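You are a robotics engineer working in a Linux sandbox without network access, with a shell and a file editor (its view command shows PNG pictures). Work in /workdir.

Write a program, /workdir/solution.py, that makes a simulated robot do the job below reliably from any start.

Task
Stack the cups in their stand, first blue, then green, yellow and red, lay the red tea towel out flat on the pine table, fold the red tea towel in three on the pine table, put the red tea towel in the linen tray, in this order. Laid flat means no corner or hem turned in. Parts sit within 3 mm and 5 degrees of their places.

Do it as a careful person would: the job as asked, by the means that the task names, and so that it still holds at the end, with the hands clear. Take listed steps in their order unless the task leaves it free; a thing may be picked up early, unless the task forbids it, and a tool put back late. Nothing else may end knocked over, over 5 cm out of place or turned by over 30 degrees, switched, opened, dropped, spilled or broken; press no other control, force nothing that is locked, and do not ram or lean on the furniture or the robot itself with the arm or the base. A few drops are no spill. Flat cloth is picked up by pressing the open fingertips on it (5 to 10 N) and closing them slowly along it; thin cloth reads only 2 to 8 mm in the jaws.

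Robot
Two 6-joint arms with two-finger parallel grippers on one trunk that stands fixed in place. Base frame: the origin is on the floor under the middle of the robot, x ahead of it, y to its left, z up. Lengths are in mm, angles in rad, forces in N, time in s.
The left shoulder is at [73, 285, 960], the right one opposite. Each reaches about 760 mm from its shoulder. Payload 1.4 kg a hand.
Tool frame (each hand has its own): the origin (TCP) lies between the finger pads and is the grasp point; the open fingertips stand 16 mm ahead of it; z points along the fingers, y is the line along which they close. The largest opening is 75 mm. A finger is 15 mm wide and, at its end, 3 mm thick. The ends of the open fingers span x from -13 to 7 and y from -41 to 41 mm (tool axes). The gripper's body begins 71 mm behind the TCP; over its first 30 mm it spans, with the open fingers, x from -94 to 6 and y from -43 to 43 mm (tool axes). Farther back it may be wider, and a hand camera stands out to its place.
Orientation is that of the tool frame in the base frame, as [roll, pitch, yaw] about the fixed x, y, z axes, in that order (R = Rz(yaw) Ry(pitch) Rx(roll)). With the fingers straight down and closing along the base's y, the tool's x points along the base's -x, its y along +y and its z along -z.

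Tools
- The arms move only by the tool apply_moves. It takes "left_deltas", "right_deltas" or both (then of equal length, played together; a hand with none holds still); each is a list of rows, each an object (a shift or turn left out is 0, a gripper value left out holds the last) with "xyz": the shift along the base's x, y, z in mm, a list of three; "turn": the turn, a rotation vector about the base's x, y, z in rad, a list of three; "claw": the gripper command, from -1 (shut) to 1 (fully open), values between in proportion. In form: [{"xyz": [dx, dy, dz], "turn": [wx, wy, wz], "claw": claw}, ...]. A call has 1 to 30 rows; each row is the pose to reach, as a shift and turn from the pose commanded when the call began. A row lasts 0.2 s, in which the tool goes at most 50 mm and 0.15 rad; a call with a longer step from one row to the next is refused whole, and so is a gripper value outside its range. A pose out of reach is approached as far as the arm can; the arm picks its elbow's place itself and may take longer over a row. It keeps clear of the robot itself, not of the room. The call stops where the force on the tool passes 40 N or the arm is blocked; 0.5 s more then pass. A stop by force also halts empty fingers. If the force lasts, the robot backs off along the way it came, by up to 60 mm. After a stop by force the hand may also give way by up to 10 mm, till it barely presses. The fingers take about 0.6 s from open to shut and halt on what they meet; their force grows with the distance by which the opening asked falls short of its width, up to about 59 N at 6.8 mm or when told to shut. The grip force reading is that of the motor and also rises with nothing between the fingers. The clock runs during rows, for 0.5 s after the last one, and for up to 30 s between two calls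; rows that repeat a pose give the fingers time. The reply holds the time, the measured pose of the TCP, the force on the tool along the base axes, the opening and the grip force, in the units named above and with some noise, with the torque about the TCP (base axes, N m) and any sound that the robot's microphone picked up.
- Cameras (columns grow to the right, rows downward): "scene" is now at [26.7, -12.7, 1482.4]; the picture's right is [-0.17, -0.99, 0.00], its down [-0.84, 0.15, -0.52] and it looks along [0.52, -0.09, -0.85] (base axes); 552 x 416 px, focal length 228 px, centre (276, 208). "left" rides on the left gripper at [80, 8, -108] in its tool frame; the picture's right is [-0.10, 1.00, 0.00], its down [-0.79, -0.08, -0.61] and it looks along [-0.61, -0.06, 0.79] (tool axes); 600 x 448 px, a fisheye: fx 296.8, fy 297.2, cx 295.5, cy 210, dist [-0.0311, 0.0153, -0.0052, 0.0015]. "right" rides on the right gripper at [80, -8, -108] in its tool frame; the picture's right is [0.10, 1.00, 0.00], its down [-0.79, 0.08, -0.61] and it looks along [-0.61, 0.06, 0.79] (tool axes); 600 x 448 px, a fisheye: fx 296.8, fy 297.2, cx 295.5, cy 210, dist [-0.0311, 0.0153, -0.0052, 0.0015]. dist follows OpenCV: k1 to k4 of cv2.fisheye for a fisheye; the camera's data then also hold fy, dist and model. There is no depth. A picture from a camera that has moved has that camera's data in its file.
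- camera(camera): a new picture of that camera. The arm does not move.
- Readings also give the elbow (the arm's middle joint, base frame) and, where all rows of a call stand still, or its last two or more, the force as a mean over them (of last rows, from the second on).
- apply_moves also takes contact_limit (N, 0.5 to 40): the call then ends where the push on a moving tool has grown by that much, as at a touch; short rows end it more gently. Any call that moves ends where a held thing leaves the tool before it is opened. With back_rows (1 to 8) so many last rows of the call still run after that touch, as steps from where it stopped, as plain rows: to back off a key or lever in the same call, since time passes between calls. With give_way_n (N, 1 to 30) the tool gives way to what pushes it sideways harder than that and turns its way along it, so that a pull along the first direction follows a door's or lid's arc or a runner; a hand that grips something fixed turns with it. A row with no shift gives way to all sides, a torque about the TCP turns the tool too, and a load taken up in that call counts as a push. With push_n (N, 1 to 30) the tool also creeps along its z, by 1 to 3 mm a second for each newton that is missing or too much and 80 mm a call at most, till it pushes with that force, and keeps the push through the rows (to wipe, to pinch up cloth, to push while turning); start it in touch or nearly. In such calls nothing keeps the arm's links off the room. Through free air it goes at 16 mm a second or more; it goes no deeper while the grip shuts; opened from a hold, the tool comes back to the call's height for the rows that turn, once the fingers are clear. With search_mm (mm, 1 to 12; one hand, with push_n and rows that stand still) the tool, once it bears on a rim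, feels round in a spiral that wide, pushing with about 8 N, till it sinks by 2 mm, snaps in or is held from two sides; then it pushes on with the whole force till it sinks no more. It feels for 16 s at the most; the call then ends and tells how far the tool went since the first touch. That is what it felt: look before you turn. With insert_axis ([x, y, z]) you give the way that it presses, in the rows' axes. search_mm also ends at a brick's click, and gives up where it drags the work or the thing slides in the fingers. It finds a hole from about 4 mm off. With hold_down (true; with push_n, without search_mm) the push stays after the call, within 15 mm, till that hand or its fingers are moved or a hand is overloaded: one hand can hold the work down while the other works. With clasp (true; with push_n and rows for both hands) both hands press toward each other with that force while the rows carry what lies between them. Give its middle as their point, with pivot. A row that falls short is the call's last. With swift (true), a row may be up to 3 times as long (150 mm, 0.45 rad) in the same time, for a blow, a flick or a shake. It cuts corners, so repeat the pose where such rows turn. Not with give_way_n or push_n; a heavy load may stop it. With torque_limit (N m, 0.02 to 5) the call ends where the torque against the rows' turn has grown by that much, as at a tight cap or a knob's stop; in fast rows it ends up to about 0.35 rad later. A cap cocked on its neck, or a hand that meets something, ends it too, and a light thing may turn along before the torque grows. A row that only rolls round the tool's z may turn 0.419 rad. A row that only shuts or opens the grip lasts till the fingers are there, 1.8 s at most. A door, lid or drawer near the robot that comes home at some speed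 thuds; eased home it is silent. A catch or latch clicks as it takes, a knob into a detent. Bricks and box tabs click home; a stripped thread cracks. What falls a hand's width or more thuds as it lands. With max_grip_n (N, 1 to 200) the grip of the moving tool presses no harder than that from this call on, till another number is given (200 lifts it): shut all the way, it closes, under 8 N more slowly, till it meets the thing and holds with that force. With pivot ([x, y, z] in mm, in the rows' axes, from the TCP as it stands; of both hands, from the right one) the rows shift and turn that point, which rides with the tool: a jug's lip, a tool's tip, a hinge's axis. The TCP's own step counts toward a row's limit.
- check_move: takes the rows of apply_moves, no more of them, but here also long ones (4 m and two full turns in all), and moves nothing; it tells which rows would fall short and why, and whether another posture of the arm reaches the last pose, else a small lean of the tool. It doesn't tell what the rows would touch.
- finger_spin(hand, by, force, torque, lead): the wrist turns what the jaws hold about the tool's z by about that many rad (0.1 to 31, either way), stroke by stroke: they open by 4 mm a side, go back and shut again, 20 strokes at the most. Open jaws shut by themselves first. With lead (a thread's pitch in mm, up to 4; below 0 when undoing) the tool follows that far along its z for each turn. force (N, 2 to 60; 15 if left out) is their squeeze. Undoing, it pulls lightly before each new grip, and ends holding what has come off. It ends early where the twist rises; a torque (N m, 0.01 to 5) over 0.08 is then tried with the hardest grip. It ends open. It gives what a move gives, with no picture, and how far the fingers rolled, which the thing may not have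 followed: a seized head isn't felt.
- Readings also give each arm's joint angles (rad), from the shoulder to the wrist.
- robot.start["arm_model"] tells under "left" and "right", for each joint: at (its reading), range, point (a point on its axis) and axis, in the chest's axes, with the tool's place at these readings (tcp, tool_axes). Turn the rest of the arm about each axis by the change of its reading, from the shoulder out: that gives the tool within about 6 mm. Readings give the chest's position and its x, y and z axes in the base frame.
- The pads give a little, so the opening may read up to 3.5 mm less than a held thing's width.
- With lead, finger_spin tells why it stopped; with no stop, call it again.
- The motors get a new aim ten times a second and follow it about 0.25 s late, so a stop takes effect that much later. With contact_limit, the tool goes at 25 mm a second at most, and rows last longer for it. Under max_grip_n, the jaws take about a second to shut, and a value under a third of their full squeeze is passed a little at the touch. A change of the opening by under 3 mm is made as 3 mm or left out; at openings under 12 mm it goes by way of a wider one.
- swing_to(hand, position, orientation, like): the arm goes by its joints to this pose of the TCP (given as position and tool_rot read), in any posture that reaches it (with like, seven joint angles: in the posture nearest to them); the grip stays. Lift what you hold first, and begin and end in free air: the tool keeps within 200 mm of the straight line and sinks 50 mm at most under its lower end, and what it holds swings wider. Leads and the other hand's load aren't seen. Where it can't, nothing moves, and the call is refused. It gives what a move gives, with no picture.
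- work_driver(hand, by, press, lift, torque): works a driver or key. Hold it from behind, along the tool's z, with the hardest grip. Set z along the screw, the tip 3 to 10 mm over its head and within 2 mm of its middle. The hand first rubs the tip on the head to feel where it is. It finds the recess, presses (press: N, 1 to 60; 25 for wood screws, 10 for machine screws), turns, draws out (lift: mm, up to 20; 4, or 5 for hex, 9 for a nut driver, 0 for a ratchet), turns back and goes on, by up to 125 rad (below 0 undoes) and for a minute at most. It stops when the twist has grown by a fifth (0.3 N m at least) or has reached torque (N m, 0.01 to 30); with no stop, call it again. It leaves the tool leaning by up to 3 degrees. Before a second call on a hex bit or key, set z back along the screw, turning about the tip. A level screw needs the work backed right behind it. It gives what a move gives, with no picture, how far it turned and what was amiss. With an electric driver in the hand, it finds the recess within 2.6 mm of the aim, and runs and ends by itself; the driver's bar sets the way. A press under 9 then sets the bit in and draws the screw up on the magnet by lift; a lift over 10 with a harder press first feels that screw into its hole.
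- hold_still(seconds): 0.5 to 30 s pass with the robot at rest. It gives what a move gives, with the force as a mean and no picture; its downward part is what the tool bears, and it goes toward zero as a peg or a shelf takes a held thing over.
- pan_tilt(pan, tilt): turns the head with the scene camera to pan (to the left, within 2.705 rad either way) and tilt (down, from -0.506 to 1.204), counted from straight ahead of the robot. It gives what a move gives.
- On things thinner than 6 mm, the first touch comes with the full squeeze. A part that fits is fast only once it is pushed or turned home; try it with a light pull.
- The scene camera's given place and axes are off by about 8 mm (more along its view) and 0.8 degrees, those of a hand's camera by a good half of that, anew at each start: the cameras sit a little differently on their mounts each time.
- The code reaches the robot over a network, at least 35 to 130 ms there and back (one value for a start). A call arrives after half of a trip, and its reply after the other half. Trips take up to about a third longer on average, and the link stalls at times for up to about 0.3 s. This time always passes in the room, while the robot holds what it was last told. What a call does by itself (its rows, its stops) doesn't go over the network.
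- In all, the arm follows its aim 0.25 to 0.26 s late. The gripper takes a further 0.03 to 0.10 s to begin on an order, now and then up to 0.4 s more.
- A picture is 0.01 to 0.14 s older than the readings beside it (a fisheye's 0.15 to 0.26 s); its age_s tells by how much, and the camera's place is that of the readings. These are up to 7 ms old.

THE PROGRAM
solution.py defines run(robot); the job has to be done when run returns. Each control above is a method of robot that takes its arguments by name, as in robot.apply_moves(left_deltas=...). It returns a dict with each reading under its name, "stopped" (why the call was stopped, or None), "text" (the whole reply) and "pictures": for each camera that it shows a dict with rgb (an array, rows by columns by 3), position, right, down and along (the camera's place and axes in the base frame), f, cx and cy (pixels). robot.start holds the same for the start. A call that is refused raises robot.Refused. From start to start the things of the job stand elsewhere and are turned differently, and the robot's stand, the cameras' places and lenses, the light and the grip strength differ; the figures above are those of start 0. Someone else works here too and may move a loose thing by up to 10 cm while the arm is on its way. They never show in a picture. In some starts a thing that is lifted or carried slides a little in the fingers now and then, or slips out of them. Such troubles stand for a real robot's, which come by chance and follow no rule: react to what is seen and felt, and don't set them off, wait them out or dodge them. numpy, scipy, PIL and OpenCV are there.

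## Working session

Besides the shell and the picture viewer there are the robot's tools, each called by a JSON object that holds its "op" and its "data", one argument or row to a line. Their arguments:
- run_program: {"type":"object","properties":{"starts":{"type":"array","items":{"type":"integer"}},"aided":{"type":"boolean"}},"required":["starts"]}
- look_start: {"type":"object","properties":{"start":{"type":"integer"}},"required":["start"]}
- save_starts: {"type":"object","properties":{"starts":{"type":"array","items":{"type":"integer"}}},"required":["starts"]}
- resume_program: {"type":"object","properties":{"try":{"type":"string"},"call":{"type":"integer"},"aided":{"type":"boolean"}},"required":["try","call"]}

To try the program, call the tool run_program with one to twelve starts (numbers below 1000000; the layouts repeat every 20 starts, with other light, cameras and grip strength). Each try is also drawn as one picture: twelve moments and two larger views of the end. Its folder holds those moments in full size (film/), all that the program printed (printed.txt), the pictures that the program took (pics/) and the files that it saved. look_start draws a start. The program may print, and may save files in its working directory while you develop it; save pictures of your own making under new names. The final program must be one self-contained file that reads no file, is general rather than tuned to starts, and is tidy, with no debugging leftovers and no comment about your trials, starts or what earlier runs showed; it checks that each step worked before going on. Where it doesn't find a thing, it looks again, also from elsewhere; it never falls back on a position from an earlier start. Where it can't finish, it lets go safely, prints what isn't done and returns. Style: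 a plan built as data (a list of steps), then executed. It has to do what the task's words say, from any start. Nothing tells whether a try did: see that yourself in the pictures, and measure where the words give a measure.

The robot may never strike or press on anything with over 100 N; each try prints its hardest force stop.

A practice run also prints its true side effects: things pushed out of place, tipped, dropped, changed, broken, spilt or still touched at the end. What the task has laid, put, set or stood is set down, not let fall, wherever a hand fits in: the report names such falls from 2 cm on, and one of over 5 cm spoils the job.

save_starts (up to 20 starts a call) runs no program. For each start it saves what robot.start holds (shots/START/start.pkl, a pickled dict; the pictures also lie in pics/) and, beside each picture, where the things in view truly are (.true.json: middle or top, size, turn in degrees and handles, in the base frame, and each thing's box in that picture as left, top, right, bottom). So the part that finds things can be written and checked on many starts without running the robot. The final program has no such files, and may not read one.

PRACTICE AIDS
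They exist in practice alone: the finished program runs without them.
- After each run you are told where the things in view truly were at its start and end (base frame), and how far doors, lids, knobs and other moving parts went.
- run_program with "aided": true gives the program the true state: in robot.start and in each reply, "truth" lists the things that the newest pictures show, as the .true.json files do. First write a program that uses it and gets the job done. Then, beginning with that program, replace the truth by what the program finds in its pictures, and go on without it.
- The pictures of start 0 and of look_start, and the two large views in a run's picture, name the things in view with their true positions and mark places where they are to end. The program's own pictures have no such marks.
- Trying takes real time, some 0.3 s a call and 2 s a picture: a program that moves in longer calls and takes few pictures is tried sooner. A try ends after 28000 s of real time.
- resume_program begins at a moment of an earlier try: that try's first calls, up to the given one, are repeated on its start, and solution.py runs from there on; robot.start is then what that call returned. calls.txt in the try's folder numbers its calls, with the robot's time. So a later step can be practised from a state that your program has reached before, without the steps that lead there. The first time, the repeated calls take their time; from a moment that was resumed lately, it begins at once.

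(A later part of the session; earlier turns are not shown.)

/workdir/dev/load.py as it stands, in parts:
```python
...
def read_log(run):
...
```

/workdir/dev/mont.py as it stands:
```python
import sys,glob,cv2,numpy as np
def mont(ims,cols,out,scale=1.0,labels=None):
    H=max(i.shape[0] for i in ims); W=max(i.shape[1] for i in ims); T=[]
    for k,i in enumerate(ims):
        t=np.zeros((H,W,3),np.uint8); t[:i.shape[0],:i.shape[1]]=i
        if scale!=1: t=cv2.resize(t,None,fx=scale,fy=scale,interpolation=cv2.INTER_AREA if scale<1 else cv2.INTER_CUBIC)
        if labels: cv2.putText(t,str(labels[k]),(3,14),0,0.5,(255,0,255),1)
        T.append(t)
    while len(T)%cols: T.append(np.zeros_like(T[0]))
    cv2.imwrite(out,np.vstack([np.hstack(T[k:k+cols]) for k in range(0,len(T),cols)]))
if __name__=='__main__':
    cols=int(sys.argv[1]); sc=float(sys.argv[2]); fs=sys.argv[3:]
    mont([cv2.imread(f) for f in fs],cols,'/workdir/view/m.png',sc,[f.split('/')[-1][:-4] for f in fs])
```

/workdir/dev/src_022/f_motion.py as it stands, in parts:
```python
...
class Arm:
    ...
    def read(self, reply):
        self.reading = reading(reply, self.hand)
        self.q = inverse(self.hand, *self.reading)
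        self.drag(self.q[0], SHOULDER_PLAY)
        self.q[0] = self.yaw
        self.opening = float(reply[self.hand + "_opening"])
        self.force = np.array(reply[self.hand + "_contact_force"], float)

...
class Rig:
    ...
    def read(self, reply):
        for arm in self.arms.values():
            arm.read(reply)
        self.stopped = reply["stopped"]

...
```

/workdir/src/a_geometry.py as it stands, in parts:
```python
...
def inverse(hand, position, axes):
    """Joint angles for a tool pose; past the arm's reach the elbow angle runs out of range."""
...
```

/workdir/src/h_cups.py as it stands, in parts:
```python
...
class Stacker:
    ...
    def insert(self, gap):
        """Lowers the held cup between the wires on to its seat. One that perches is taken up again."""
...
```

```bash
cd /workdir; grep -n "stand_at" runs/041_start160/trace.txt | cut -c1-330 | tail -8; grep -n "lower\|LEAN\|shut\|SLIP\|ADVANCE\|LOOKOUT" runs/041_start146/trace.txt | cut -c1-120 | tail -62
```

```text
33:29 28s stand_at [ 654.4 -489.7  740. ] [ 664.2 -492.   739.3] y-0 t0.0 m0.91 [ 661.5 -489.3  738.7] y-0 t0.0 m0.88 [ 662.3 -491.   739.3] y-0 t0.0 m0.89 [ 659.6 -492.2  738.5] y0 t0.0 m0.92 [ 657.2 -492.1  741.6] y0 t0.0 m0.17
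171:188 365s stand_at [ 648.4 -478.7  740. ] [ 661.2 -485.5  740. ] y-0 t0.0 m0.91 [ 656.5 -483.3  741.5] y-0 t0.0 m0.37 [ 648.4 -478.7  740. ] y0 t0.0 m0.00 [ 648.4 -478.7  740. ] y0 t0.0 m0.00 [ 648.4 -478.7  740. ] y0 t0.0 m0.00
178:207 387s stand_at [ 652.4 -478.7  740. ] [ 656.7 -486.4  741.1] y0 t0.0 m0.64 [ 657.4 -483.2  741.1] y0 t0.0 m0.37 [ 650.1 -481.5  740.5] y-0 t0.0 m0.17 [ 655.7 -477.2  740.2] y0 t0.0 m0.10
185:226 409s stand_at [ 640.4 -478.7  740. ] [ 652.3 -486.7  741.4] y-0 t0.0 m0.70 [ 648.  -478.6  740.8] y-0 t0.0 m0.18 [ 644.2 -478.1  740.4] y0 t0.0 m0.07 [ 640.4 -478.7  740. ] y0 t0.0 m0.00 [ 640.4 -478.7  740. ] y0 t0.0 m0.00
83:89 176s shut 53.5 [ 0.2 -0.2 31.9]
91:96 187s ADVANCE green 1 []
94:104 202s shut 5.3 [46.6  0.  27.2]
95:106 208s LOOKOUT [656.5  -8.9 919.9]
97:108 214s SLIP the green cup has slipped in the fingers
117:133 247s ADVANCE green 1 []
120:141 266s shut 5.0 [41.1 -0.  22.2]
121:143 272s LOOKOUT [653.4  -1.5 919.9]
131:151 286s lower 61.0 [-0.5  0.8 -9.1] [-0.2 -0.2  0.5]
132:152 289s SLIP the cup does not go into the stand
152:177 323s ADVANCE green 1 []
155:185 342s shut 5.0 [39.7  0.  23.8]
156:187 349s LOOKOUT [656.6  -3.7 919.9]
160:191 360s lower 61.0 [-3.   0.4 -1.4] [-1.4  0.9  1.1]
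161:192 362s lower 61.0 [-1.3 -2.5 -0.2] [0.  0.  0.1]
162:193 364s lower 61.0 [-4.5 -1.5  5.5] [-1.6  1.   0.6]
163:194 366s lower 61.0 [-1.5 -4.2  3.1] [-0.4  0.9  1.3]
165:196 369s lower 61.0 [-1.7 -1.  -1.2] [-1.   1.   0.5]
166:197 371s lower 61.0 [-2.1 -1.3  3.8] [-2.6 -0.2  1.5]
167:198 373s lower 61.0 [-0.3 -2.9 -1.2] [-0.7 -1.  -0.8]
168:199 375s lower 61.0 [-3.6 -1.2  2.1] [-4.3  1.1  1.5]
170:201 378s lower 61.0 [-2.6 -2.5  3.5] [0.  0.3 1.3]
171:202 380s lower 61.0 [-3.  -4.   3.9] [-0.9  0.   1.9]
172:203 382s lower 61.0 [-3.5 -1.8 -0.5] [-1.   1.   0.3]
173:204 384s lower 61.0 [-2.2 -3.9  3.5] [0.1 1.  0.4]
174:205 386s lower 48.0 [-4.  -2.7  2.1] [-1.1 -0.1  0.9]
175:208 390s LEAN green [-3.  0.  0.] 0.9737051
181:211 397s ADVANCE yellow 1 []
183:216 407s shut 53.5 [ 1.8  0.5 32.7]
190:224 429s ADVANCE yellow 1 []
193:232 443s shut 5.3 [38.3 -0.  30.1]
194:234 449s LOOKOUT [664.2 -37.6 919.9]
201:240 461s lower 100.0 [-0.4 -1.1 -3.7] [0.  0.5 0.9]
202:241 463s lower 100.0 [-1.4  0.1 -2. ] [-1.3  0.7  0.3]
203:242 465s lower 100.0 [-2.4 -1.5  1.2] [-2.3 -0.4  1.6]
204:243 467s lower 100.0 [-1.8 -3.   2.4] [-0.6  0.3  0.8]
206:245 470s lower 100.0 [ 0.7 -0.9 -2.6] [-0.1  1.  -0.5]
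207:246 472s lower 100.0 [-1.5  0.   1.1] [-1.1 -0.3  0.3]
208:247 474s lower 100.0 [-0.6 -1.3 -2.5] [-0.5  0.4  1.1]
209:248 476s lower 100.0 [-1.6 -0.5 -0.6] [-2.5 -0.4  1.7]
211:250 479s lower 100.0 [-0.9 -0.2 -5.5] [-1.3 -0.7  0.1]
212:251 480s lower 87.0 [-1.7 -0.6  1.9] [-3.1 -0.2  1. ]
213:254 484s LEAN yellow [-3.  0.  0.] 0.93242544
218:257 492s ADVANCE red 1 []
220:262 502s shut 52.8 [-3.6  7.6 33.9]
226:269 517s ADVANCE red 1 []
229:277 531s shut 5.3 [37.2  0.  28.7]
230:279 538s LOOKOUT [666.3 -35.9 919.9]
237:285 548s lower 139.0 [-1.8 -0.9  0.3] [-0.1  0.  -0.4]
238:286 550s lower 139.0 [-0.4 -1.7 -0.3] [ 0.2 -0.1  0.2]
239:287 552s lower 139.0 [-4.1 -0.1  0.9] [-3.1  0.4  0.2]
240:288 554s lower 139.0 [-0.8 -0.5 -2.4] [-0.2 -0.1  1.3]
242:290 557s lower 139.0 [-3.5 -1.6 -2.9] [1.  0.1 0.2]
243:291 559s lower 139.0 [-2.7 -1.6 -1.3] [ 0.7 -0.1  0.4]
244:292 561s lower 139.0 [-1.9 -2.1 -0.4] [0.9 1.1 0.7]
245:293 563s lower 139.0 [-1.6 -2.  -0.8] [-0.5 -0.2  0.2]
247:295 566s lower 139.0 [-0.5 -1.8 -4.5] [0.  0.6 0.7]
248:296 568s lower 139.0 [-3.1  0.8 -1.8] [ 0.1 -0.4 -0.2]
249:297 570s lower 139.0 [-1.2 -1.7 -3.3] [0.1 0.3 0.6]
250:298 572s lower 139.0 [-1.7 -1.2 -4.4] [2.8 1.  0.8]
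251:299 573s lower 126.0 [-2.4 -2.5  4.7] [-1.4 -0.6  1.8]
252:302 577s LEAN red [-3.  0.  0.] 0.9962246
```

```bash
cd /workdir; cat dev/state.py; cat src/a_geometry.py | sed -n 1,148p | grep -n "JOINT_\|SHOULDER_PLAY\|EASY" ; cat > dev/lagtrace.py <<'E'
import sys,pickle,numpy as np
np.set_printoptions(precision=1,suppress=True,linewidth=220)
sys.path.insert(0,'/workdir')
import importlib.util
exec(open('/workdir/src/a_geometry.py').read())
st=pickle.load(open('/workdir/runs/%s/states.pkl'%sys.argv[1],'rb'))
for n in range(int(sys.argv[2]),int(sys.argv[3])):
    a=st[n]['arms']['right']
    print(n,'q',a['q'].round(2)*100,'err',1000*(a['q']-a['goal']),'lead',1000*(inverse('right',*a['aim'])-a['q']),'+',1000*a['lag'][1],'-',1000*a['lag'][-1])
E
python3 dev/lagtrace.py 041_start146 189 206; python3 dev/lagtrace.py 041_start146 284 300
```

```text
import sys; sys.path.insert(0,'/workdir/dev')
from load import *
def _unplain(x):
    if isinstance(x,tuple) and len(x)==2 and isinstance(x[0],str) and x[0] in('Body','Slab','Cup'): return globals()[x[0]](**x[1])
    if isinstance(x,dict): return {k:_unplain(v) for k,v in x.items()}
    return x
def worker_at(run,call):
    class R: start=pickle.load(open('/workdir/shots/0/start.pkl','rb'))
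    w=Worker(R); st=pickle.load(open('/workdir/runs/%s/states.pkl'%run,'rb'))[call]
    w.rig.calibration.__dict__.update(st['cal'])
    for h in HANDS: w.arms[h].__dict__.update(st['arms'][h])
    room=_unplain(st['room']); w.room=Room(room['table']); w.room.__dict__.update(room); w.room.heap[st['heap'][:2]]=st['heap'][2]
    return w
91:JOINT_LOW = np.array([-2.58, -1.536, 0.42, -1.536, -1.536, -2.059])
92:JOINT_HIGH = np.array([2.58, 2.059, 3.054, 1.536, 1.536, 2.059])
93:JOINT_FRICTION = np.array([0.0067, 0.012, 0.012, 0.010, 0.007, 0.006])
94:SHOULDER_PLAY, EASY_ELBOW = 0.0027, 1.1
148:    return float(min((q - JOINT_LOW).min(), (JOINT_HIGH - q).min()))
189 q [ 25.  60. 144.  23. -69.  56.] err [ -0.4 -11.4 -18.3  18.3 -13.4 -26.6] lead [-11.2  31.8 -95.7 109.5  17.5  29.7] + [  1.6  19.5 -54.7  67.8   4.    9.3] - [-11.2 -20.1 -64.3  59.8  -1.6  -7.2]
190 q [ 26.  60. 149.  17. -69.  55.] err [   4.8 -180.2 -129.5  276.2  -18.1  -33.5] lead [ -3.2  -3.9 -84.6 107.1  16.5  26.3] + [ -3.2  27.  -55.2  67.8  15.3  16.8] - [-13.7  -5.1 -64.8  59.8   9.7   7.8]
191 q [ 25.  79. 163. -14. -68.  58.] err [ -0.7   8.9   6.  -31.4  -9.2 -13.2] lead [-12.9  18.1 -61.2  91.2  24.4  30.1] + [ -2.9  18.1 -55.2  67.8  24.4  30.1] - [-12.9  -9.5 -64.8  59.8  14.2  14.4]
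192 q [ 26.  78. 162. -13. -68.  59.] err [  3.2   6.1   3.2 -24.   -6.7   3.8] lead [ -6.1  12.  -58.4  83.7  31.1  26.3] + [ -6.1  12.  -54.4  67.8  31.1  26.3] - [-14.5 -12.6 -64.   59.8  17.6  12.5]
193 q [ 25.  77. 163. -15. -68.  58.] err [ -2.7  -5.6  10.4 -37.9  -2.4 -11. ] lead [-11.8  17.6 -64.8  97.6  33.5  23.5] + [ -4.7  17.6 -55.2  67.8  33.5  31.8] - [-11.8  -9.8 -64.8  59.8  18.8  23.5]
194 q [ 26.  78. 163. -14. -67.  59.] err [  2.7  -2.5   7.8 -29.   -0.1   4.7] lead [ -7.4  20.1 -63.   88.8  33.7  27.1] + [ -7.4  20.1 -55.2  67.8  33.7  27.1] - [-13.1  -8.6 -64.8  59.8  18.9  21.1]
195 q [ 26.  78. 163. -14. -67.  59.] err [  6.8  -8.5  18.5 -31.7  -2.8   8. ] lead [ -7.4  20.1 -63.   88.8  33.7  27.1] + [ -7.4  20.1 -55.2  67.8  33.7  27.1] - [-13.1  -8.6 -64.8  59.8  18.9  21.1]
196 q [ 25.  79. 161. -13. -68.  58.] err [  0.3   6.5   3.8 -22.1  -3.8  -1.7] lead [-13.4  13.6 -59.   81.9  37.4  22.9] + [ -7.5  13.6 -54.7  67.8  37.4  27.9] - [-13.4 -11.8 -64.3  59.8  20.7  22.9]
197 q [ 25.  78. 161. -12. -67.  59.] err [ -1.1  -5.2   4.  -15.2  -0.1   0.9] lead [-12.   18.8 -58.7  74.9  37.6  27.1] + [ -7.5  18.8 -54.6  67.8  37.6  27.2] - [-13.4  -9.2 -64.2  59.8  20.8  22.4]
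198 q [ 25.  79. 162. -13. -67.  58.] err [  2.1   3.   10.6 -29.    3.   -0.2] lead [ -9.6  15.9 -65.2  88.8  34.4  22.5] + [ -9.4  15.9 -55.2  67.8  37.6  27.3] - [-14.7 -10.7 -64.8  59.8  20.8  22.5]
199 q [ 25.  79. 161. -13. -68.  59.] err [ -0.7   3.5   1.4 -24.8  -7.5   0.4] lead [-14.   12.3 -56.6  84.5  28.4  22. ] + [ -8.8  12.3 -53.5  67.8  41.3  27.3] - [-14.2 -12.4 -63.1  59.8  28.4  22.5]
200 q [ 25.  79. 161. -13. -68.  59.] err [  0.7   1.8   4.5 -25.2  -8.7   1.8] lead [-14.   12.3 -56.6  84.5  28.4  22. ] + [ -8.8  12.3 -53.5  67.8  41.3  27.3] - [-14.2 -12.4 -63.1  59.8  28.4  22.5]
201 q [ 25.  78. 163. -15. -67.  58.] err [ -2.   -7.2  18.2 -41.5   5.5  -1.1] lead [-12.2  19.5 -71.7 101.3  35.9  23.9] + [ -7.3  19.5 -55.2  67.8  35.9  28.4] - [-12.7  -8.9 -64.8  59.8  25.6  23.6]
202 q [ 25.  78. 161. -14. -67.  58.] err [  0.8  -1.7   5.8 -31.8   0.1   0.9] lead [ -8.1  21.2 -61.   91.5  25.5  27.5] + [ -7.9  21.2 -55.2  67.8  35.8  27.7] - [-13.3  -8.  -64.8  59.8  25.5  22.9]
203 q [ 25.  79. 162. -14. -67.  58.] err [ -3.1   5.7   8.9 -38.3   2.6  -1.6] lead [-10.2  15.6 -64.1  98.1  23.   24.4] + [ -5.6  15.6 -55.2  67.8  35.8  28.8] - [-11.  -10.8 -64.8  59.8  25.5  24. ]
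204 q [ 25.  78. 161. -13. -67.  59.] err [  2.1 -29.8  -2.7   8.   -1.4   1.8] lead [ -7.7  17.2 -60.9  88.3  27.   27.1] + [ -7.2  17.2 -55.2  67.8  36.5  27.5] - [-12.6 -10.  -64.8  59.8  27.   22.7]
205 q [ 25.  82. 162. -18. -67.  58.] err [ -0.9   3.8   6.9 -39.9  -3.4  -0.5] lead [-11.7  13.4 -62.1  99.7  40.   23.2] + [ -7.2  17.2 -55.2  67.8  36.5  27.5] - [-12.6 -10.  -64.8  59.8  27.   22.7]
284 q [ 23.  62. 141.  22. -66.  57.] err [ -0.7 -51.9 -23.6  40.6 -20.5  -3.4] lead [-14.5  37.7 -94.9 109.1  38.   30.7] + [ -9.4  24.4 -54.6  64.   32.5  30.7] - [-14.7 -28.4 -64.2  56.   11.9   9.2]
285 q [ 23.  66. 146.  14. -64.  58.] err [ -0.1  -5.2  23.  -38.9  -4.2   6. ] lead [ -9.3  29.6 -77.7  94.9  36.7  24.7] + [ -9.3  28.3 -55.2  67.8  36.7  24.7] - [-14.7 -24.5 -64.8  59.8  14.    6.2]
286 q [ 23.  66. 147.  14. -63.  56.] err [ -0.2  -9.1  29.3 -42.8   7.6 -13.7] lead [ -9.2  37.4 -84.5 102.5  29.1  19.9] + [ -9.3  35.1 -55.2  67.8  29.1  31.5] - [-14.7 -17.7 -64.8  59.8  10.2  19.9]
287 q [ 23.  67. 145.  14. -66.  58.] err [  0.3   0.6  16.8 -42.  -16.6   4. ] lead [ -9.6  34.5 -72.  101.8  26.8  27.6] + [ -9.3  34.5 -55.2  67.8  36.6  27.6] - [-14.7 -18.  -64.8  59.8  25.2  17.9]
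288 q [ 23.  67. 146.  16. -63.  57.] err [ -1.5  -1.1  17.9 -28.2   4.4  -5.8] lead [ -7.8  35.6 -73.1  87.9  32.2  23.8] + [ -9.3  35.5 -55.2  67.8  32.2  30.5] - [-14.7 -17.3 -64.8  59.8  23.   23.8]
289 q [ 23.  67. 146.  16. -63.  57.] err [ -7.1   8.6   2.2 -25.    8.2 -10.6] lead [ -7.8  35.6 -73.1  87.9  32.2  23.8] + [ -9.3  35.5 -55.2  67.8  32.2  30.5] - [-14.7 -17.3 -64.8  59.8  23.   23.8]
290 q [ 24.  67. 146.  15. -64.  58.] err [ -2.6   7.4  10.4 -34.1  -0.3   5.7] lead [ -6.7  28.  -65.6  93.8  23.3  24.8] + [ -6.7  28.  -55.2  67.8  32.3  25.2] - [-13.4 -21.1 -64.8  59.8  23.3  20.4]
291 q [ 24.  66. 147.  15. -64.  57.] err [ -1.    3.1  12.8 -34.1  -0.9  -3. ] lead [ -5.7  24.9 -68.   93.9  23.9  23.4] + [ -5.7  24.9 -55.2  67.8  32.3  27.5] - [-12.9 -22.6 -64.8  59.8  23.3  22.7]
292 q [ 24.  66. 148.  14. -64.  58.] err [ -0.1  -3.2  21.9 -41.3   0.4   1. ] lead [ -5.6  28.2 -77.1 101.   31.9  26.5] + [ -5.6  28.2 -55.2  67.8  31.9  26.8] - [-12.8 -21.  -64.8  59.8  23.1  22. ]
293 q [ 24.  66. 148.  14. -64.  58.] err [  0.3  -3.7  24.4 -43.1   0.2   1.2] lead [ -6.   31.9 -79.6 102.8  32.1  20.7] + [ -5.6  31.9 -55.2  67.8  31.9  26.1] - [-12.8 -19.1 -64.8  59.8  23.1  20.7]
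294 q [ 24.  66. 148.  14. -64.  58.] err [  0.5  -4.2  25.2 -43.3   0.    1.4] lead [ -6.   31.9 -79.6 102.8  32.1  20.7] + [ -5.6  31.9 -55.2  67.8  31.9  26.1] - [-12.8 -19.1 -64.8  59.8  23.1  20.7]
295 q [ 24.  66. 147.  14. -64.  58.] err [  1.3   3.1  21.2 -36.5   0.7   1.1] lead [ -6.7  28.7 -76.4  96.2  31.5  19.7] + [ -5.6  28.7 -55.2  67.8  31.9  25.7] - [-12.8 -20.7 -64.8  59.8  23.1  19.7]
296 q [ 23.  66. 148.  14. -64.  57.] err [ -4.8  -1.7  23.3 -41.2   1.4  -5.4] lead [ -8.   30.5 -78.5 101.   21.7  25.1] + [ -2.9  30.5 -55.2  67.8  31.2  29.1] - [ -8.3 -19.8 -64.8  59.8  21.7  24.3]
297 q [ 24.  66. 148.  13. -64.  58.] err [  0.3  -0.6  27.7 -46.4   0.3   2.4] lead [ -3.3  31.  -82.9 106.1  21.4  26.7] + [ -3.2  31.  -55.2  67.8  31.1  27.3] - [ -8.5 -19.6 -64.8  59.8  21.4  22.5]
298 q [ 24.  66. 148.  13. -64.  58.] err [  0.3 -13.5  -0.1  -5.   -2.6  -2.5] lead [ -3.3  28.1 -81.8 107.8  24.3  25. ] + [ -3.2  28.1 -55.2  67.8  31.1  29.2] - [ -8.5 -21.  -64.8  59.8  21.4  24.4]
299 q [ 24.  67. 150.  10. -65.  58.] err [  1.5  -9.5  18.4 -38.9  -4.7   0.1] lead [ -4.4  37.6 -73.6  98.6  35.8  29.1] + [ -3.2  28.1 -55.2  67.8  31.1  29.2] - [ -8.5 -21.  -64.8  59.8  21.4  24.4]
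```

```bash
cd /workdir; cat dev/shortfall.py; python3 dev/shortfall.py 041; python3 dev/lagtrace.py 041_start146 30 190 | cut -c1-170 | awk '{print}' | sed 's/err.*lead/lead/' | cut -c1-110 | awk 'NR%4==0'
```

```text
import sys,re; sys.path.insert(0,'/workdir/dev')
from state import *
for d in sorted(sum([glob.glob('runs/%s_*'%p) for p in sys.argv[1:]],[])):
    run=d.split('/')[-1]
    try: log=read_log(run)
    except Exception: continue
    for n,e in enumerate(log):
        if e and 'out of reach' in e[2].get('text',''):
            for line in e[2]['text'].split('\n'):
                if 'out of reach' in line and ('body' in line or 'meet' in line):
                    h=line.split()[0]; p=reading(e[2],h); P=carried(p,hand_points(75.)); q=inverse(h,*p)
                    low=P[P[:,2]<960]; k=low[:,0].argmin() if len(low) else 0
                    print(run,n,h,line[line.find('(')+1:][:90],p[0].round(),q,'minx low',low[k].round() if len(low) else None)
33 q [ 30.  91. 133.  84.  -1. -25.] lead [-6.7 19.7  0.2 -1.8  4.3 -3.4] + [ 2.5 19.7  0.2  8.3  4.3  3.5] - 
37 q [ 34. 125.  71. 114.  -1.  87.] lead [ 3.8  5.2 -4.7 -3.3  3.5  0.9] + [5.9 4.7 1.6 5.4 4.2 9.3] - [ -5. 
41 q [-70. -19. 199. 108.   1.  -5.] lead [-6.7 -5.3  7.1 -6.7  4.6 -2.4] + [ 5.1 10.6  8.1  2.1  4.6  8.3] - 
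45 q [-28. 110.  74. 124.  -9.  -6.] lead [  5.7 -12.5   1.3  -1.7  -4.9  -4.6] + [ 5.7 11.9  1.3  8.6  6.2  5
49 q [-27. 100. 109.  81.  -7.  37.] lead [ 5.1  9.7 -6.6  0.8  1.   3.9] + [ 5.1 10.8 -6.6 11.7  1.   3.9] - 
53 q [-27.  95. 101.  90.  -8.  38.] lead [  3.1 -11.9 -20.5  18.   -1.8   2.2] + [ 5.1 11.4 -4.3 18.   1.   3
57 q [-29.  13. 236. -36.   6.   0.] lead [  6.1  14.8   3.9 -13.6   5.3   5.3] + [ 6.1 14.8  3.9  9.2  5.3  5
61 q [-29.  63. 231. -82.   5.   1.] lead [ 2.5  8.2 -6.5  9.   0.5  0.8] + [ 2.5  9.5  6.3 18.7  7.7  0.9] - 
65 q [ 21.  50. 159.  14. -50.  43.] lead [  6.7  15.2 -27.6   0.2 -19.7   8.7] + [ 6.7 15.2 -2.  -0.1 -0.3  7
69 q [ 21.  53. 159.  15. -51.  46.] lead [ -6.7 -23.3  -7.5 -16.5   2.5  -6.5] + [ 6.4  8.6 -7.5 -0.9  2.5  6
73 q [ 21.  80. 175. -29. -52.  47.] lead [ -5.7   7.2  -3.   -7.9 -15.7   4.6] + [ 6.4  7.2 -3.   3.1 -5.1  4
77 q [ 21.  80. 175. -29. -51.  45.] lead [  5.7   5.9  -1.6 -21.2  -3.9   5.5] + [ 5.7  5.9 -1.6 -3.5 -3.9  5
81 q [ 28.  57. 191. -23. -58.  51.] lead [  3.2 -19.8  12.9   6.3   0.7   6.3] + [ 3.2  8.3 12.9  6.3  4.6  6
85 q [ 40.  97. 100.  90.   0.   2.] lead [  1.4  -2.9  15.4 -10.2  -3.1   0.5] + [ 1.4  4.1 15.4  4.   5.6  0
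89 q [ 39. 101. 113.  74.  -0.   1.] lead [ 0.7  9.2 -9.9  3.8  0.   1.7] + [ 0.7 15.3  3.7 13.4  3.6  3.4] - 
93 q [ 40.  95. 104.  88.  -1.   5.] lead [  5.6 -14.8 -14.7  10.9  -7.1   7.1] + [ 6.7 -0.1  7.1 10.9  1.4  7
97 q [ 40.   9. 241. -38.  -2.   5.] lead [ 6.7 11.7  1.4 -5.8  0.2  2. ] + [ 6.7 11.7  1.4  7.1 10.1  2. ] - 
101 q [ 40.  61. 236. -85.  -1.   5.] lead [-6.7 11.5 -7.8  6.8  8.9 -7.1] + [ 3.  11.5  6.3  6.8  8.9 -0.4] -
105 q [ 40.  51. 236. -74.  -2.   5.] lead [ -6.7 -21.4  -9.3   6.3   1.3   1.7] + [ 2.  -0.   1.2  6.3  8.9 -
109 q [ 40.  46. 234. -66.  -2.   5.] lead [  4.6   5.3   9.5 -31.7   0.2  -4.2] + [ 4.6  5.3  8.7 -2.4  0.2  
113 q [-72. -27. 202. 102.   3.  -6.] lead [  4.2  53.8 -70.1  64.2 -10.1  -1.1] + [10.2  5.3 -6.3 27.6 -9.1  
117 q [  7.   5. 176. 100.  31. -81.] lead [ 29.7  39.9 -49.5  45.  -49.9   5.1] + [ 24.1  35.3 -18.9  45.  -2
121 q [-23.   1. 181. 101. -21.  65.] lead [-19.4  46.8 -59.3  63.6  26.2  -5.8] + [ 16.6  42.8 -33.9  60.  -1
125 q [ 51.   9. 174. 123.  -3.  20.] lead [  6.   68.9 -70.2  63.6   9.8 -14. ] + [  6.   57.8 -40.5  60.    
129 q [-71. -20. 199. 104.   3.  -6.] lead [  7.   47.4 -61.6  48.1 -12.6   3.6] + [ 14.1  66.8 -33.   52.5 -1
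133 q [-71. -20. 199. 104.   3.  -6.] lead [  7.   47.4 -61.6  48.1 -12.6   3.6] + [ 14.1  66.8 -33.   52.5 -1
137 q [ 52.  67. 236. -90. -27.  22.] lead [ -6.7 -11.3 -49.8 116.8  10.1   5.9] + [  0.3  39.4 -41.5  67.5  1
141 q [ 49.  68. 225. -83. -25.  21.] lead [ -2.1 -36.9 -41.8 130.1   7.1   6. ] + [ -2.1  13.2 -40.6  64.   1
145 q [ 27.  58. 148.  21. -68.  58.] lead [ -16.7   41.3 -115.4  128.8   23.4   31.1] + [ -6.5  20.7 -51.2  6
149 q [ 26.  62. 148.  20. -67.  61.] lead [-10.   36.5 -99.9 111.2  42.4  25.9] + [-10.   36.5 -56.6  64.   4
153 q [ 40.  62. 212. -64.   2.   8.] lead [  3.8  -4.1 -50.4 101.1   2.5 -13.6] + [  3.8   9.3 -50.4  67.8  2
157 q [-71. -26. 199. 108.   4.  -5.] lead [ -3.7  45.3 -54.3  53.8  -8.1  -7.6] + [  5.8  13.8 -41.9  56.4   
161 q [  7.   5. 176. 104.  31. -80.] lead [ 25.1  41.3 -50.5  43.9 -46.3  -2.8] + [ 21.7  41.3 -44.1  54.7 -1
165 q [-24.   2. 178. 102. -21.  64.] lead [-19.7  46.1 -59.2  63.7  26.6  -7.3] + [ 14.2  48.8 -54.7  60.   -
169 q [ 51.  10. 173. 123.  -2.  20.] lead [  6.7  65.4 -65.7  63.4   8.1 -16. ] + [  6.7  60.  -52.9  60.4   
173 q [-71. -20. 198. 107.   3.  -6.] lead [  3.4  46.5 -51.9  48.   -9.4  -1.8] + [ 15.7  65.4 -36.4  54.3  -
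177 q [-71. -20. 198. 107.   3.  -6.] lead [  3.4  46.5 -51.9  48.   -9.4  -1.8] + [ 15.7  65.4 -36.4  54.3  -
181 q [ 42.  73. 220. -82.  -0.   4.] lead [ -4.5  -3.  -57.9 115.1  -3.  -10. ] + [  5.   38.2 -48.5  67.8  -
185 q [ 41.  76. 207. -74.   0.   4.] lead [ -3.7 -28.  -40.8 120.7  -5.2 -13.3] + [  4.9  12.  -41.1  64.   -
189 q [ 25.  60. 144.  23. -69.  56.] lead [-11.2  31.8 -95.7 109.5  17.5  29.7] + [  1.6  19.5 -54.7  67.8   
```

```bash
cd /workdir; cat dev/load.py | head -30; python3 - <<'E'
import sys; sys.path.insert(0,'/workdir/dev')
from state import *
log=read_log('041_start146')
for n in range(106,115):
    e=log[n]
    if e[0]=='camera': print(n,'camera'); continue
    print(n,e[0],{k:(len(v),v[-1]) if 'deltas' in k else v for k,v in e[1].items()})
    print('   ',e[2]['text'][:900])
E
```

```text
import glob,sys
sys.path.insert(0,'/workdir/dev')
for _f in sorted(glob.glob('/workdir/src/*.py')): exec(compile(open(_f).read(),_f,'exec'))
import pickle,json,time
from mont import mont
np.set_printoptions(precision=2,suppress=True,linewidth=200)
def read_pose(r,h): return np.array(r[h+'_position'],float),Rotation.from_euler('xyz',r[h+'_tool_rot']).as_matrix()
def dots(im,px,col=(255,255,0),s=1,o=(0,0),r=1):
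    for u in (np.asarray(px).reshape(-1,2)-o+.5)*s-.5:
        if np.all(np.abs(u)<5000): cv2.circle(im,tuple(np.round(u*8).astype(int)),int(r*8),col,-1,cv2.LINE_AA,3)
def crop(v,c,w,s):
    x,y=np.clip(np.round(c),0,[599,447]).astype(int); im=cv2.copyMakeBorder(v.rgb[...,::-1],w,w+60,w,w+60,0)[y:y+2*w,x:x+2*w]
    return cv2.resize(im,None,fx=s,fy=s,interpolation=cv2.INTER_CUBIC),(x-w,y-w)
TR=[]; LOUD=[False]
def trace(*a):
    TR.append(a)
    if LOUD[0]: print(*[('%s y%.0f t%.1f m%.2f'%(x.position.round(1),np.degrees(x.yaw),np.degrees(x.tilt),x.match) if isinstance(x,Body) else x) for x in a if not isinstance(x,View)])
def read_log(run):
    import os
    if os.path.exists('/workdir/runs/%s/log.pkl'%run): return pickle.load(open('/workdir/runs/%s/log.pkl'%run,'rb'))
    f=open('/workdir/runs/%s/log.pk2'%run,'rb'); log=[]
    while True:
        try: e=pickle.load(f)
        except Exception: return log
        if e[0]>len(log): log=log+[None]*(e[0]-len(log))
        log.append(e[1:])
def load_views(run,upto=None):
    """all pictures of a logged run as uncalibrated Views (with .truth, .idx)"""
    log=read_log(run); V=[]; arms=None
    for i,e in enumerate(log):
106 apply_moves {'right_deltas': (17, {'xyz': [125.18249310923358, -128.41661434351153, 133.97845870746823], 'turn': [0.03716405768334759, 0.022744931582317492, -0.8176997377049406]})}
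    clock: 208.5
left_position: [249.5, 449.0, 978.2]
left_tool_rot: [-3.124, 0.223, -2.597]
left_contact_force: [0.8, 0.9, 0.4]
left_mean force: [0.71, 0.79, 0.34]
left_wrist_torque: [0.0, -0.01, -0.03]
left_opening: 74.9
left_grip_force: 0.1
left_joint angles: [-0.675, -0.155, 0.0, 1.96, 1.117, 1.525, -0.127]
left_elbow: [44.0, 286.8, 1221.1]
right_position: [603.4, -249.4, 948.7]
right_tool_rot: [3.028, 1.003, 2.598]
right_contact_force: [-3.2, -0.5, -1.6]
right_mean force: [-3.67, -1.2, -1.41]
right_wrist_torque: [0.02, 0.0, 0.04]
right_opening: 5.3
right_grip_force: 25.0
right_joint angles: [0.213, 0.492, 0.0, 1.611, 0.127, 2.086, 0.436]
right_elbow: [201.9, -269.0, 1193.1]
right joints allow a turn about the tool's z of: [1.571, -2.443]
chest position: [0.1, -0.0, 960.1]
chest axes: [[1.0, 0.0, 0.0], [0.0, 1.0, 0.0], [0.0, 0.0, 1.0]]
head pan, tilt: [-0.002, 1.019]
107 apply_moves {'left_deltas': (24, {'xyz': [408.79839215686593, -467.18225218424044, -53.795812860651495], 'turn': [-0.1740827774177336, -0.994589877140732, -1.5251353239629268], 'claw': -0.9})}
    clock: 214.0
left_position: [653.9, -14.5, 927.7]
left_tool_rot: [2.988, 1.114, 1.944]
left_contact_force: [-4.9, 2.4, -1.1]
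left_mean force: [-6.39, 2.15, -0.46]
left_wrist_torque: [0.03, 0.03, 0.04]
left_opening: 3.0
left_grip_force: 0.1
left_joint angles: [0.372, 1.037, 0.0, 0.838, 0.244, 0.991, -0.398]
left_elbow: [289.8, 210.0, 1095.1]
right_position: [603.8, -249.6, 948.9]
right_tool_rot: [3.028, 1.006, 2.597]
right_contact_force: [-3.7, -1.0, -0.9]
right_mean force: [-3.31, -0.57, -1.01]
right_wrist_torque: [0.01, -0.01, 0.05]
right_opening: 5.3
right_grip_force: 24.7
right_joint angles: [0.213, 0.494, 0.0, 1.609, 0.127, 2.087, 0.438]
right_elbow: [201.9, -269.0, 1193.1]
left joints allow a turn about the tool's z of: [1.571, -2.443]
chest position: [0.1, -0.0, 960.1]
chest axes: [[1.0, 0.0, 0.0], [0.0, 1.0, 0.0], [0.0, 0.0, 1.0]]
head pan, tilt: [-0.002, 1.019]
108 camera
109 apply_moves {'right_deltas': (18, {'xyz': [-129.98461380386914, 133.44354100676463, -130.43392899132857], 'turn': [-0.037202609045578296, -0.008485241091182554, 0.832386725668172]})}
    clock: 218.7
left_position: [654.1, -14.7, 928.0]
left_tool_rot: [2.987, 1.114, 1.943]
left_contact_force: [-5.4, 1.2, -0.4]
left_mean force: [-5.08, 1.95, -0.39]
left_wrist_torque: [0.02, 0.03, 0.04]
left_opening: 3.0
left_grip_force: 0.0
left_joint angles: [0.374, 1.037, 0.0, 0.836, 0.244, 0.991, -0.398]
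left_elbow: [289.8, 209.9, 1093.8]
right_position: [478.2, -120.6, 821.3]
right_tool_rot: [3.075, 1.007, -2.833]
right_contact_force: [0.5, -0.6, 1.4]
right_mean force: [0.7, -0.05, 0.81]
right_wrist_torque: [-0.02, 0.08, -0.03]
right_opening: 5.3
right_grip_force: 25.3
right_joint angles: [0.407, 0.456, 0.0, 2.342, -0.665, 1.587, 0.052]
right_elbow: [184.9, -246.0, 1197.1]
right joints allow a turn about the tool's z of: [1.92, -2.094]
chest position: [0.1, -0.0, 960.1]
chest axes: [[1.0, 0.0, 0.0], [0.0, 1.0, 0.0], [0.0, 0.0, 1.0]]
head pan, tilt: [-0.002, 1.019]
110 apply_moves {'right_deltas': (8, {'xyz': [7.045673099653811, 1.784667836547925, -39.34566477478404], 'turn': [0.005671825501060699, -0.032241519426096224, -0.00913183047297625]})}
    clock: 220.8
left_position: [654.2, -14.7, 928.1]
left_tool_rot: [2.986, 1.115, 1.942]
left_contact_force: [-4.1, 2.2, -0.1]
left_wrist_torque: [0.0, 0.02, 0.06]
left_opening: 3.0
left_grip_force: 0.0
left_joint angles: [0.374, 1.037, 0.0, 0.836, 0.244, 0.991, -0.398]
left_elbow: [289.8, 209.9, 1093.8]
right_position: [494.9, -114.4, 800.1]
right_tool_rot: [3.059, 1.115, -2.85]
right_contact_force: [-1.7, -0.3, 3.6]
right_wrist_torque: [0.04, -0.05, 0.0]
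right_opening: 5.3
right_grip_force: 25.0
right_joint angles: [0.407, 0.618, 0.0, 2.342, -0.935, 1.592, 0.051]
right_elbow: [218.9, -232.1, 1175.0]
right joints allow a turn about the tool's z of: [1.92, -2.094]
chest position: [-0.0, -0.0, 960.1]
chest axes: [[1.0, 0.0, 0.0001], [0.0, 1.0, 0.0], [-0.0001, 0.0, 1.0]]
head pan, tilt: [-0.002, 1.019]
111 apply_moves {'right_deltas': (3, {'xyz': [0.0, 0.0, 0.0], 'turn': [0.0, 0.0, 0.0], 'claw': -0.058666666666666756}), 'max_grip_n': 200.0}
    clock: 222.2
left_position: [654.2, -14.8, 928.2]
left_tool_rot: [2.984, 1.115, 1.941]
left_contact_force: [-5.2, 2.6, -0.3]
left_mean force: [-4.31, 1.69, -0.13]
left_wrist_torque: [0.03, 0.04, 0.04]
left_opening: 3.0
left_grip_force: 0.0
left_joint angles: [0.374, 1.037, 0.0, 0.836, 0.244, 0.991, -0.398]
left_elbow: [289.8, 209.9, 1093.8]
right_position: [495.4, -114.4, 801.6]
right_tool_rot: [3.058, 1.119, -2.852]
right_contact_force: [0.0, 1.2, 1.0]
right_mean force: [0.5, 0.27, 0.41]
right_wrist_torque: [-0.01, 0.03, -0.03]
right_opening: 35.3
right_grip_force: 0.0
right_joint angles: [0.405, 0.616, 0.0, 2.342, -0.937, 1.592, 0.051]
right_elbow: [218.0, -232.1, 1175.9]
right hand out of reach, approached as far as the arm can: row 1 (row 1: the arm can't take that pose from this posture; short by 0.0 mm and 0.052 rad)
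right joints allow a turn about the tool's z of: [1.92, -2.094]
c
112 apply_moves {'right_deltas': (7, {'xyz': [-7.163058525514032, -3.119163349042225, 88.18079808725145], 'turn': [0.04850282062273846, -0.08983022936853914, -0.0065556424391963785]})}
    clock: 224.2
left_position: [654.3, -14.7, 928.4]
left_tool_rot: [2.984, 1.115, 1.941]
left_contact_force: [-4.1, 1.2, -0.2]
left_wrist_torque: [0.0, 0.05, 0.02]
left_opening: 3.0
left_grip_force: 0.0
left_joint angles: [0.372, 1.037, 0.0, 0.836, 0.244, 0.991, -0.398]
left_elbow: [289.8, 209.9, 1093.8]
right_position: [475.3, -122.3, 863.9]
right_tool_rot: [3.011, 1.203, -2.899]
right_contact_force: [0.9, -0.4, -2.6]
right_wrist_torque: [0.02, -0.06, 0.0]
right_opening: 35.3
right_grip_force: 0.1
right_joint angles: [0.407, 0.361, 0.0, 2.482, -0.906, 1.593, 0.059]
right_elbow: [164.2, -255.0, 1207.2]
right joints allow a turn about the tool's z of: [1.92, -2.094]
chest position: [0.1, -0.0, 960.1]
chest axes: [[1.0, 0.0, 0.0], [0.0, 1.0, 0.0], [0.0, 0.0, 1.0]]
head pan, tilt: [-0.002, 1.019]
113 apply_moves {'left_deltas': (24, {'xyz': [-409.77706554614895, 467.822842993176, 52.18181952830389], 'turn': [0.1769530227516764, 0.9830307481091817, 1.5329084781317752], 'claw': 1.0}), 'right_deltas': (24, {'xyz': [-230.3676637878927, -341.039634387972, 125.30043859434238], 'turn': [0.08364005361915362, 0.8650893903299322, -0.9315828856100229], 'claw': 1.0})}
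    clock: 229.7
left_position: [249.6, 450.2, 975.8]
left_tool_rot: [-3.134, 0.237, -2.599]
left_contact_force: [1.8, 1.5, 1.2]
left_mean force: [1.15, 0.58, 0.62]
left_wrist_torque: [-0.01, -0.03, -0.02]
left_opening: 74.6
left_grip_force: 0.0
left_joint angles: [-0.672, -0.168, 0.0, 1.981, 1.093, 1.534, -0.126]
left_elbow: [41.0, 285.0, 1219.8]
right_position: [246.8, -460.7, 990.2]
right_tool_rot: [3.138, 0.372, 2.486]
right_contact_force: [0.8, 0.6, -1.3]
right_mean force: [0.14, 0.66, -1.58]
right_wrist_torque: [-0.02, 0.0, -0.01]
right_opening: 74.9
right_grip_force: 0.1
right_joint angles: [-0.717, -0.274, 0.0, 2.023, 1.023, 1.546, -0.056]
right_elbow: [21.0, -265.9, 1213.9]
left joints allow a turn about the tool's z of: [2.094, -2.269]
right joints allow a turn about the tool's z of: [2.269, -2.094]
chest position: [0.1, -0.0, 960.1]
chest axes: [[1.0, 0.0, 0.0], [0.0, 1.0, 0.0], [
114 apply_moves {'left_deltas': (9, {'xyz': [223.60172192860617, -154.11344179474037, 6.623128996878336], 'turn': [0.18705933272131617, -0.5957235647474715, -0.6053920185395478]}), 'right_deltas': (9, {'xyz': [220.73578695064322, 164.35803270176876, 4.568636831552908], 'turn': [-0.17487925958419048, -0.5689927804684799, 0.592400866788063]})}
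    clock: 232.1
left_position: [468.5, 297.7, 987.1]
left_tool_rot: [3.086, 0.85, 3.03]
left_contact_force: [-0.6, 1.5, 2.0]
left_wrist_torque: [0.0, 0.03, -0.04]
left_opening: 74.6
left_grip_force: 0.1
left_joint angles: [0.002, -0.044, 0.0, 2.035, 0.3, 1.545, -0.072]
left_elbow: [69.0, 300.1, 1224.0]
right_position: [469.7, -299.9, 1004.1]
right_tool_rot: [3.087, 0.972, 3.069]
right_contact_force: [-0.7, -0.6, 1.2]
right_wrist_torque: [-0.01, 0.04, 0.03]
right_opening: 74.9
right_grip_force: 0.1
right_joint angles: [-0.002, -0.122, 0.0, 2.119, 0.171, 1.576, 0.04]
right_elbow: [47.9, -300.1, 1222.0]
left joints allow a turn about the tool's z of: [1.92, -2.094]
right joints allow a turn about the tool's z of: [2.094, -2.094]
chest position: [0.1, -0.0, 960.1]
chest axes: [[1.0, 0.0, 0.0], [0.0, 1.0, 0.0], [0.0, 0.0, 1.0]]
head pan, tilt: [-0.002, 1.019]
```

```bash
cd /workdir; cat > dev/oor.py <<'E'
import sys,re; sys.path.insert(0,'/workdir/dev')
from state import *
for d in sorted(sum([glob.glob('runs/%s_*'%p) for p in sys.argv[1:]],[])):
    run=d.split('/')[-1]
    try: log=read_log(run)
    except Exception: continue
    for n,e in enumerate(log):
        if e and 'out of reach' in e[2].get('text',''):
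            for line in e[2]['text'].split('\n'):
                if 'out of reach' in line:
                    rows=max(len(v) for k,v in e[1].items() if 'deltas' in k)
                    print(run,n,rows,line.replace('hand out of reach, approached as far as the arm can','')[:190])
E
python3 dev/oor.py 041 039 | cut -c1-210 > /tmp/oor.txt; wc -l /tmp/oor.txt; head -40 /tmp/oor.txt
```

```text
13 /tmp/oor.txt
039_start143 446 11 left : row 11 (row 11: the arm would meet the robot's body; short by 5.0 mm and 0.017 rad)
039_start146 674 12 left : row 11 (row 11: the arm would meet the robot's body; short by 11.0 mm and 0.035 rad)
039_start146 677 12 left : row 7 (row 7: the arm would meet the other arm; short by 4.0 mm and 0.087 rad)
039_start148 553 29 right : row 1 (row 1: the arm would meet the other arm; short by 9.0 mm and 0.0 rad)
039_start150 370 5 right : row 1 (row 1: the arm would meet the robot's body; short by 15.0 mm and 0.035 rad)
039_start150 517 4 left : row 3 (row 3: the arm would meet the robot's body; short by 5.0 mm and 0.017 rad)
039_start151 260 3 left : row 2 (row 2: the arm would meet the other arm; short by 6.0 mm and 0.0 rad)
039_start151 604 4 right : row 3 (row 3: the arm would meet the robot's body; short by 7.0 mm and 0.017 rad)
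039_start151 613 4 right : row 4 (row 4: the arm would meet the robot's body; short by 12.0 mm and 0.035 rad)
039_start151 614 2 right : row 1 (row 1: the arm would meet the robot's body; short by 19.0 mm and 0.017 rad)
039_start151 624 4 right : row 2 (row 2: the arm would meet the robot's body; short by 3.0 mm and 0.0 rad)
039_start151 625 2 right : row 1 (row 1: the arm would meet the robot's body; short by 14.0 mm and 0.017 rad)
041_start146 111 3 right : row 1 (row 1: the arm can't take that pose from this posture; short by 0.0 mm and 0.052 rad)
```

```bash
cd /workdir; cat dev/stocktest.py; grep -h "stand_at" runs/0[34]*/trace.txt | python3 -c "
import sys,re
rows=[]
for l in sys.stdin:
    m=[float(x) for x in re.findall(r' m(\d\.\d\d)',l)]
    if m: rows.append(sorted(m)[::-1])
print(len(rows))
import numpy as np
for r in sorted(rows,key=lambda r:np.median(r))[:30]: print(r)
"
```

```text
exec(open('/workdir/dev/load.py').read())
import resource
for run in sys.argv[1:]:
    log,V,cal,table=cal_views(run,range(1,28)); views=[v for v in V.values()]
    views=views[:[v.name for v in views].index('scene')+1]
    tr={t['name']+str(t.get('centre',''))[:0]+str(k):t for v in views[-1:] for k,t in enumerate(v.truth or [])}
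    for sel in (views,views[6:]):
        w=Worker.__new__(Worker); w.room=Room(table); TR.clear(); t=time.time()
        miss=w.take_stock(sel); print(run,len(sel),'missing',miss,'%.1fs'%(time.time()-t),'heap',(w.room.heap>0).sum()*16,'sure',[int(c.sure) for c in w.room.cups.values()],
            'cup',' '.join('%s%.2f'%(a[1][0],a[3]) for a in TR if a[0]=='cup_at'),'stand',['%.2f'%np.median([b.match for b in a[2:]]) for a in TR if a[0]=='stand_at'],end=' ')
        class R:
            def look(s,n): return views[-1]
        w.rig=R(); t=time.time(); TR.clear(); print(w.all_in_place(),[a[2][0] for a in TR if a[0]=='fill'],TR[-1][1][0] if TR[-1][0]=='standspots' else '','%.1fs'%(time.time()-t))
print(resource.getrusage(resource.RUSAGE_SELF).ru_maxrss//1024)
196
[0.28, 0.0, 0.0, 0.0, 0.0]
[0.09, 0.0, 0.0, 0.0, 0.0]
[0.0, 0.0, 0.0, 0.0, 0.0]
[0.21, 0.02, 0.0, 0.0, 0.0]
[0.91, 0.37, 0.0, 0.0, 0.0]
[0.7, 0.18, 0.07, 0.0, 0.0]
[0.33, 0.14, 0.12, 0.11, 0.0]
[0.16, 0.14, 0.12, 0.12, 0.11]
[0.64, 0.37, 0.17, 0.1]
[0.97, 0.86, 0.44, 0.42, 0.23]
[0.89, 0.86, 0.53, 0.48, 0.16]
[0.84, 0.71, 0.55, 0.4, 0.21]
[0.95, 0.67, 0.57, 0.31, 0.16]
[0.76, 0.76, 0.59, 0.42, 0.14]
[0.88, 0.81, 0.64, 0.48, 0.12]
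[0.78, 0.72, 0.67, 0.47, 0.4]
[0.85, 0.78, 0.7, 0.7, 0.37]
[0.89, 0.78, 0.71, 0.51, 0.12]
[0.76, 0.72, 0.71, 0.47, 0.12]
[0.77, 0.75, 0.73, 0.38, 0.14]
[0.79, 0.76, 0.73, 0.44, 0.14]
[0.94, 0.83, 0.73, 0.56, 0.26]
[0.78, 0.73, 0.73, 0.4, 0.12]
[0.84, 0.76, 0.74, 0.38, 0.14]
[0.88, 0.79, 0.74, 0.47, 0.11]
[0.87, 0.82, 0.74, 0.47, 0.14]
[0.86, 0.81, 0.75, 0.68, 0.39]
[0.82, 0.77, 0.76, 0.49, 0.12]
[0.86, 0.78, 0.76, 0.5, 0.16]
[0.89, 0.81, 0.77, 0.59, 0.24]
```

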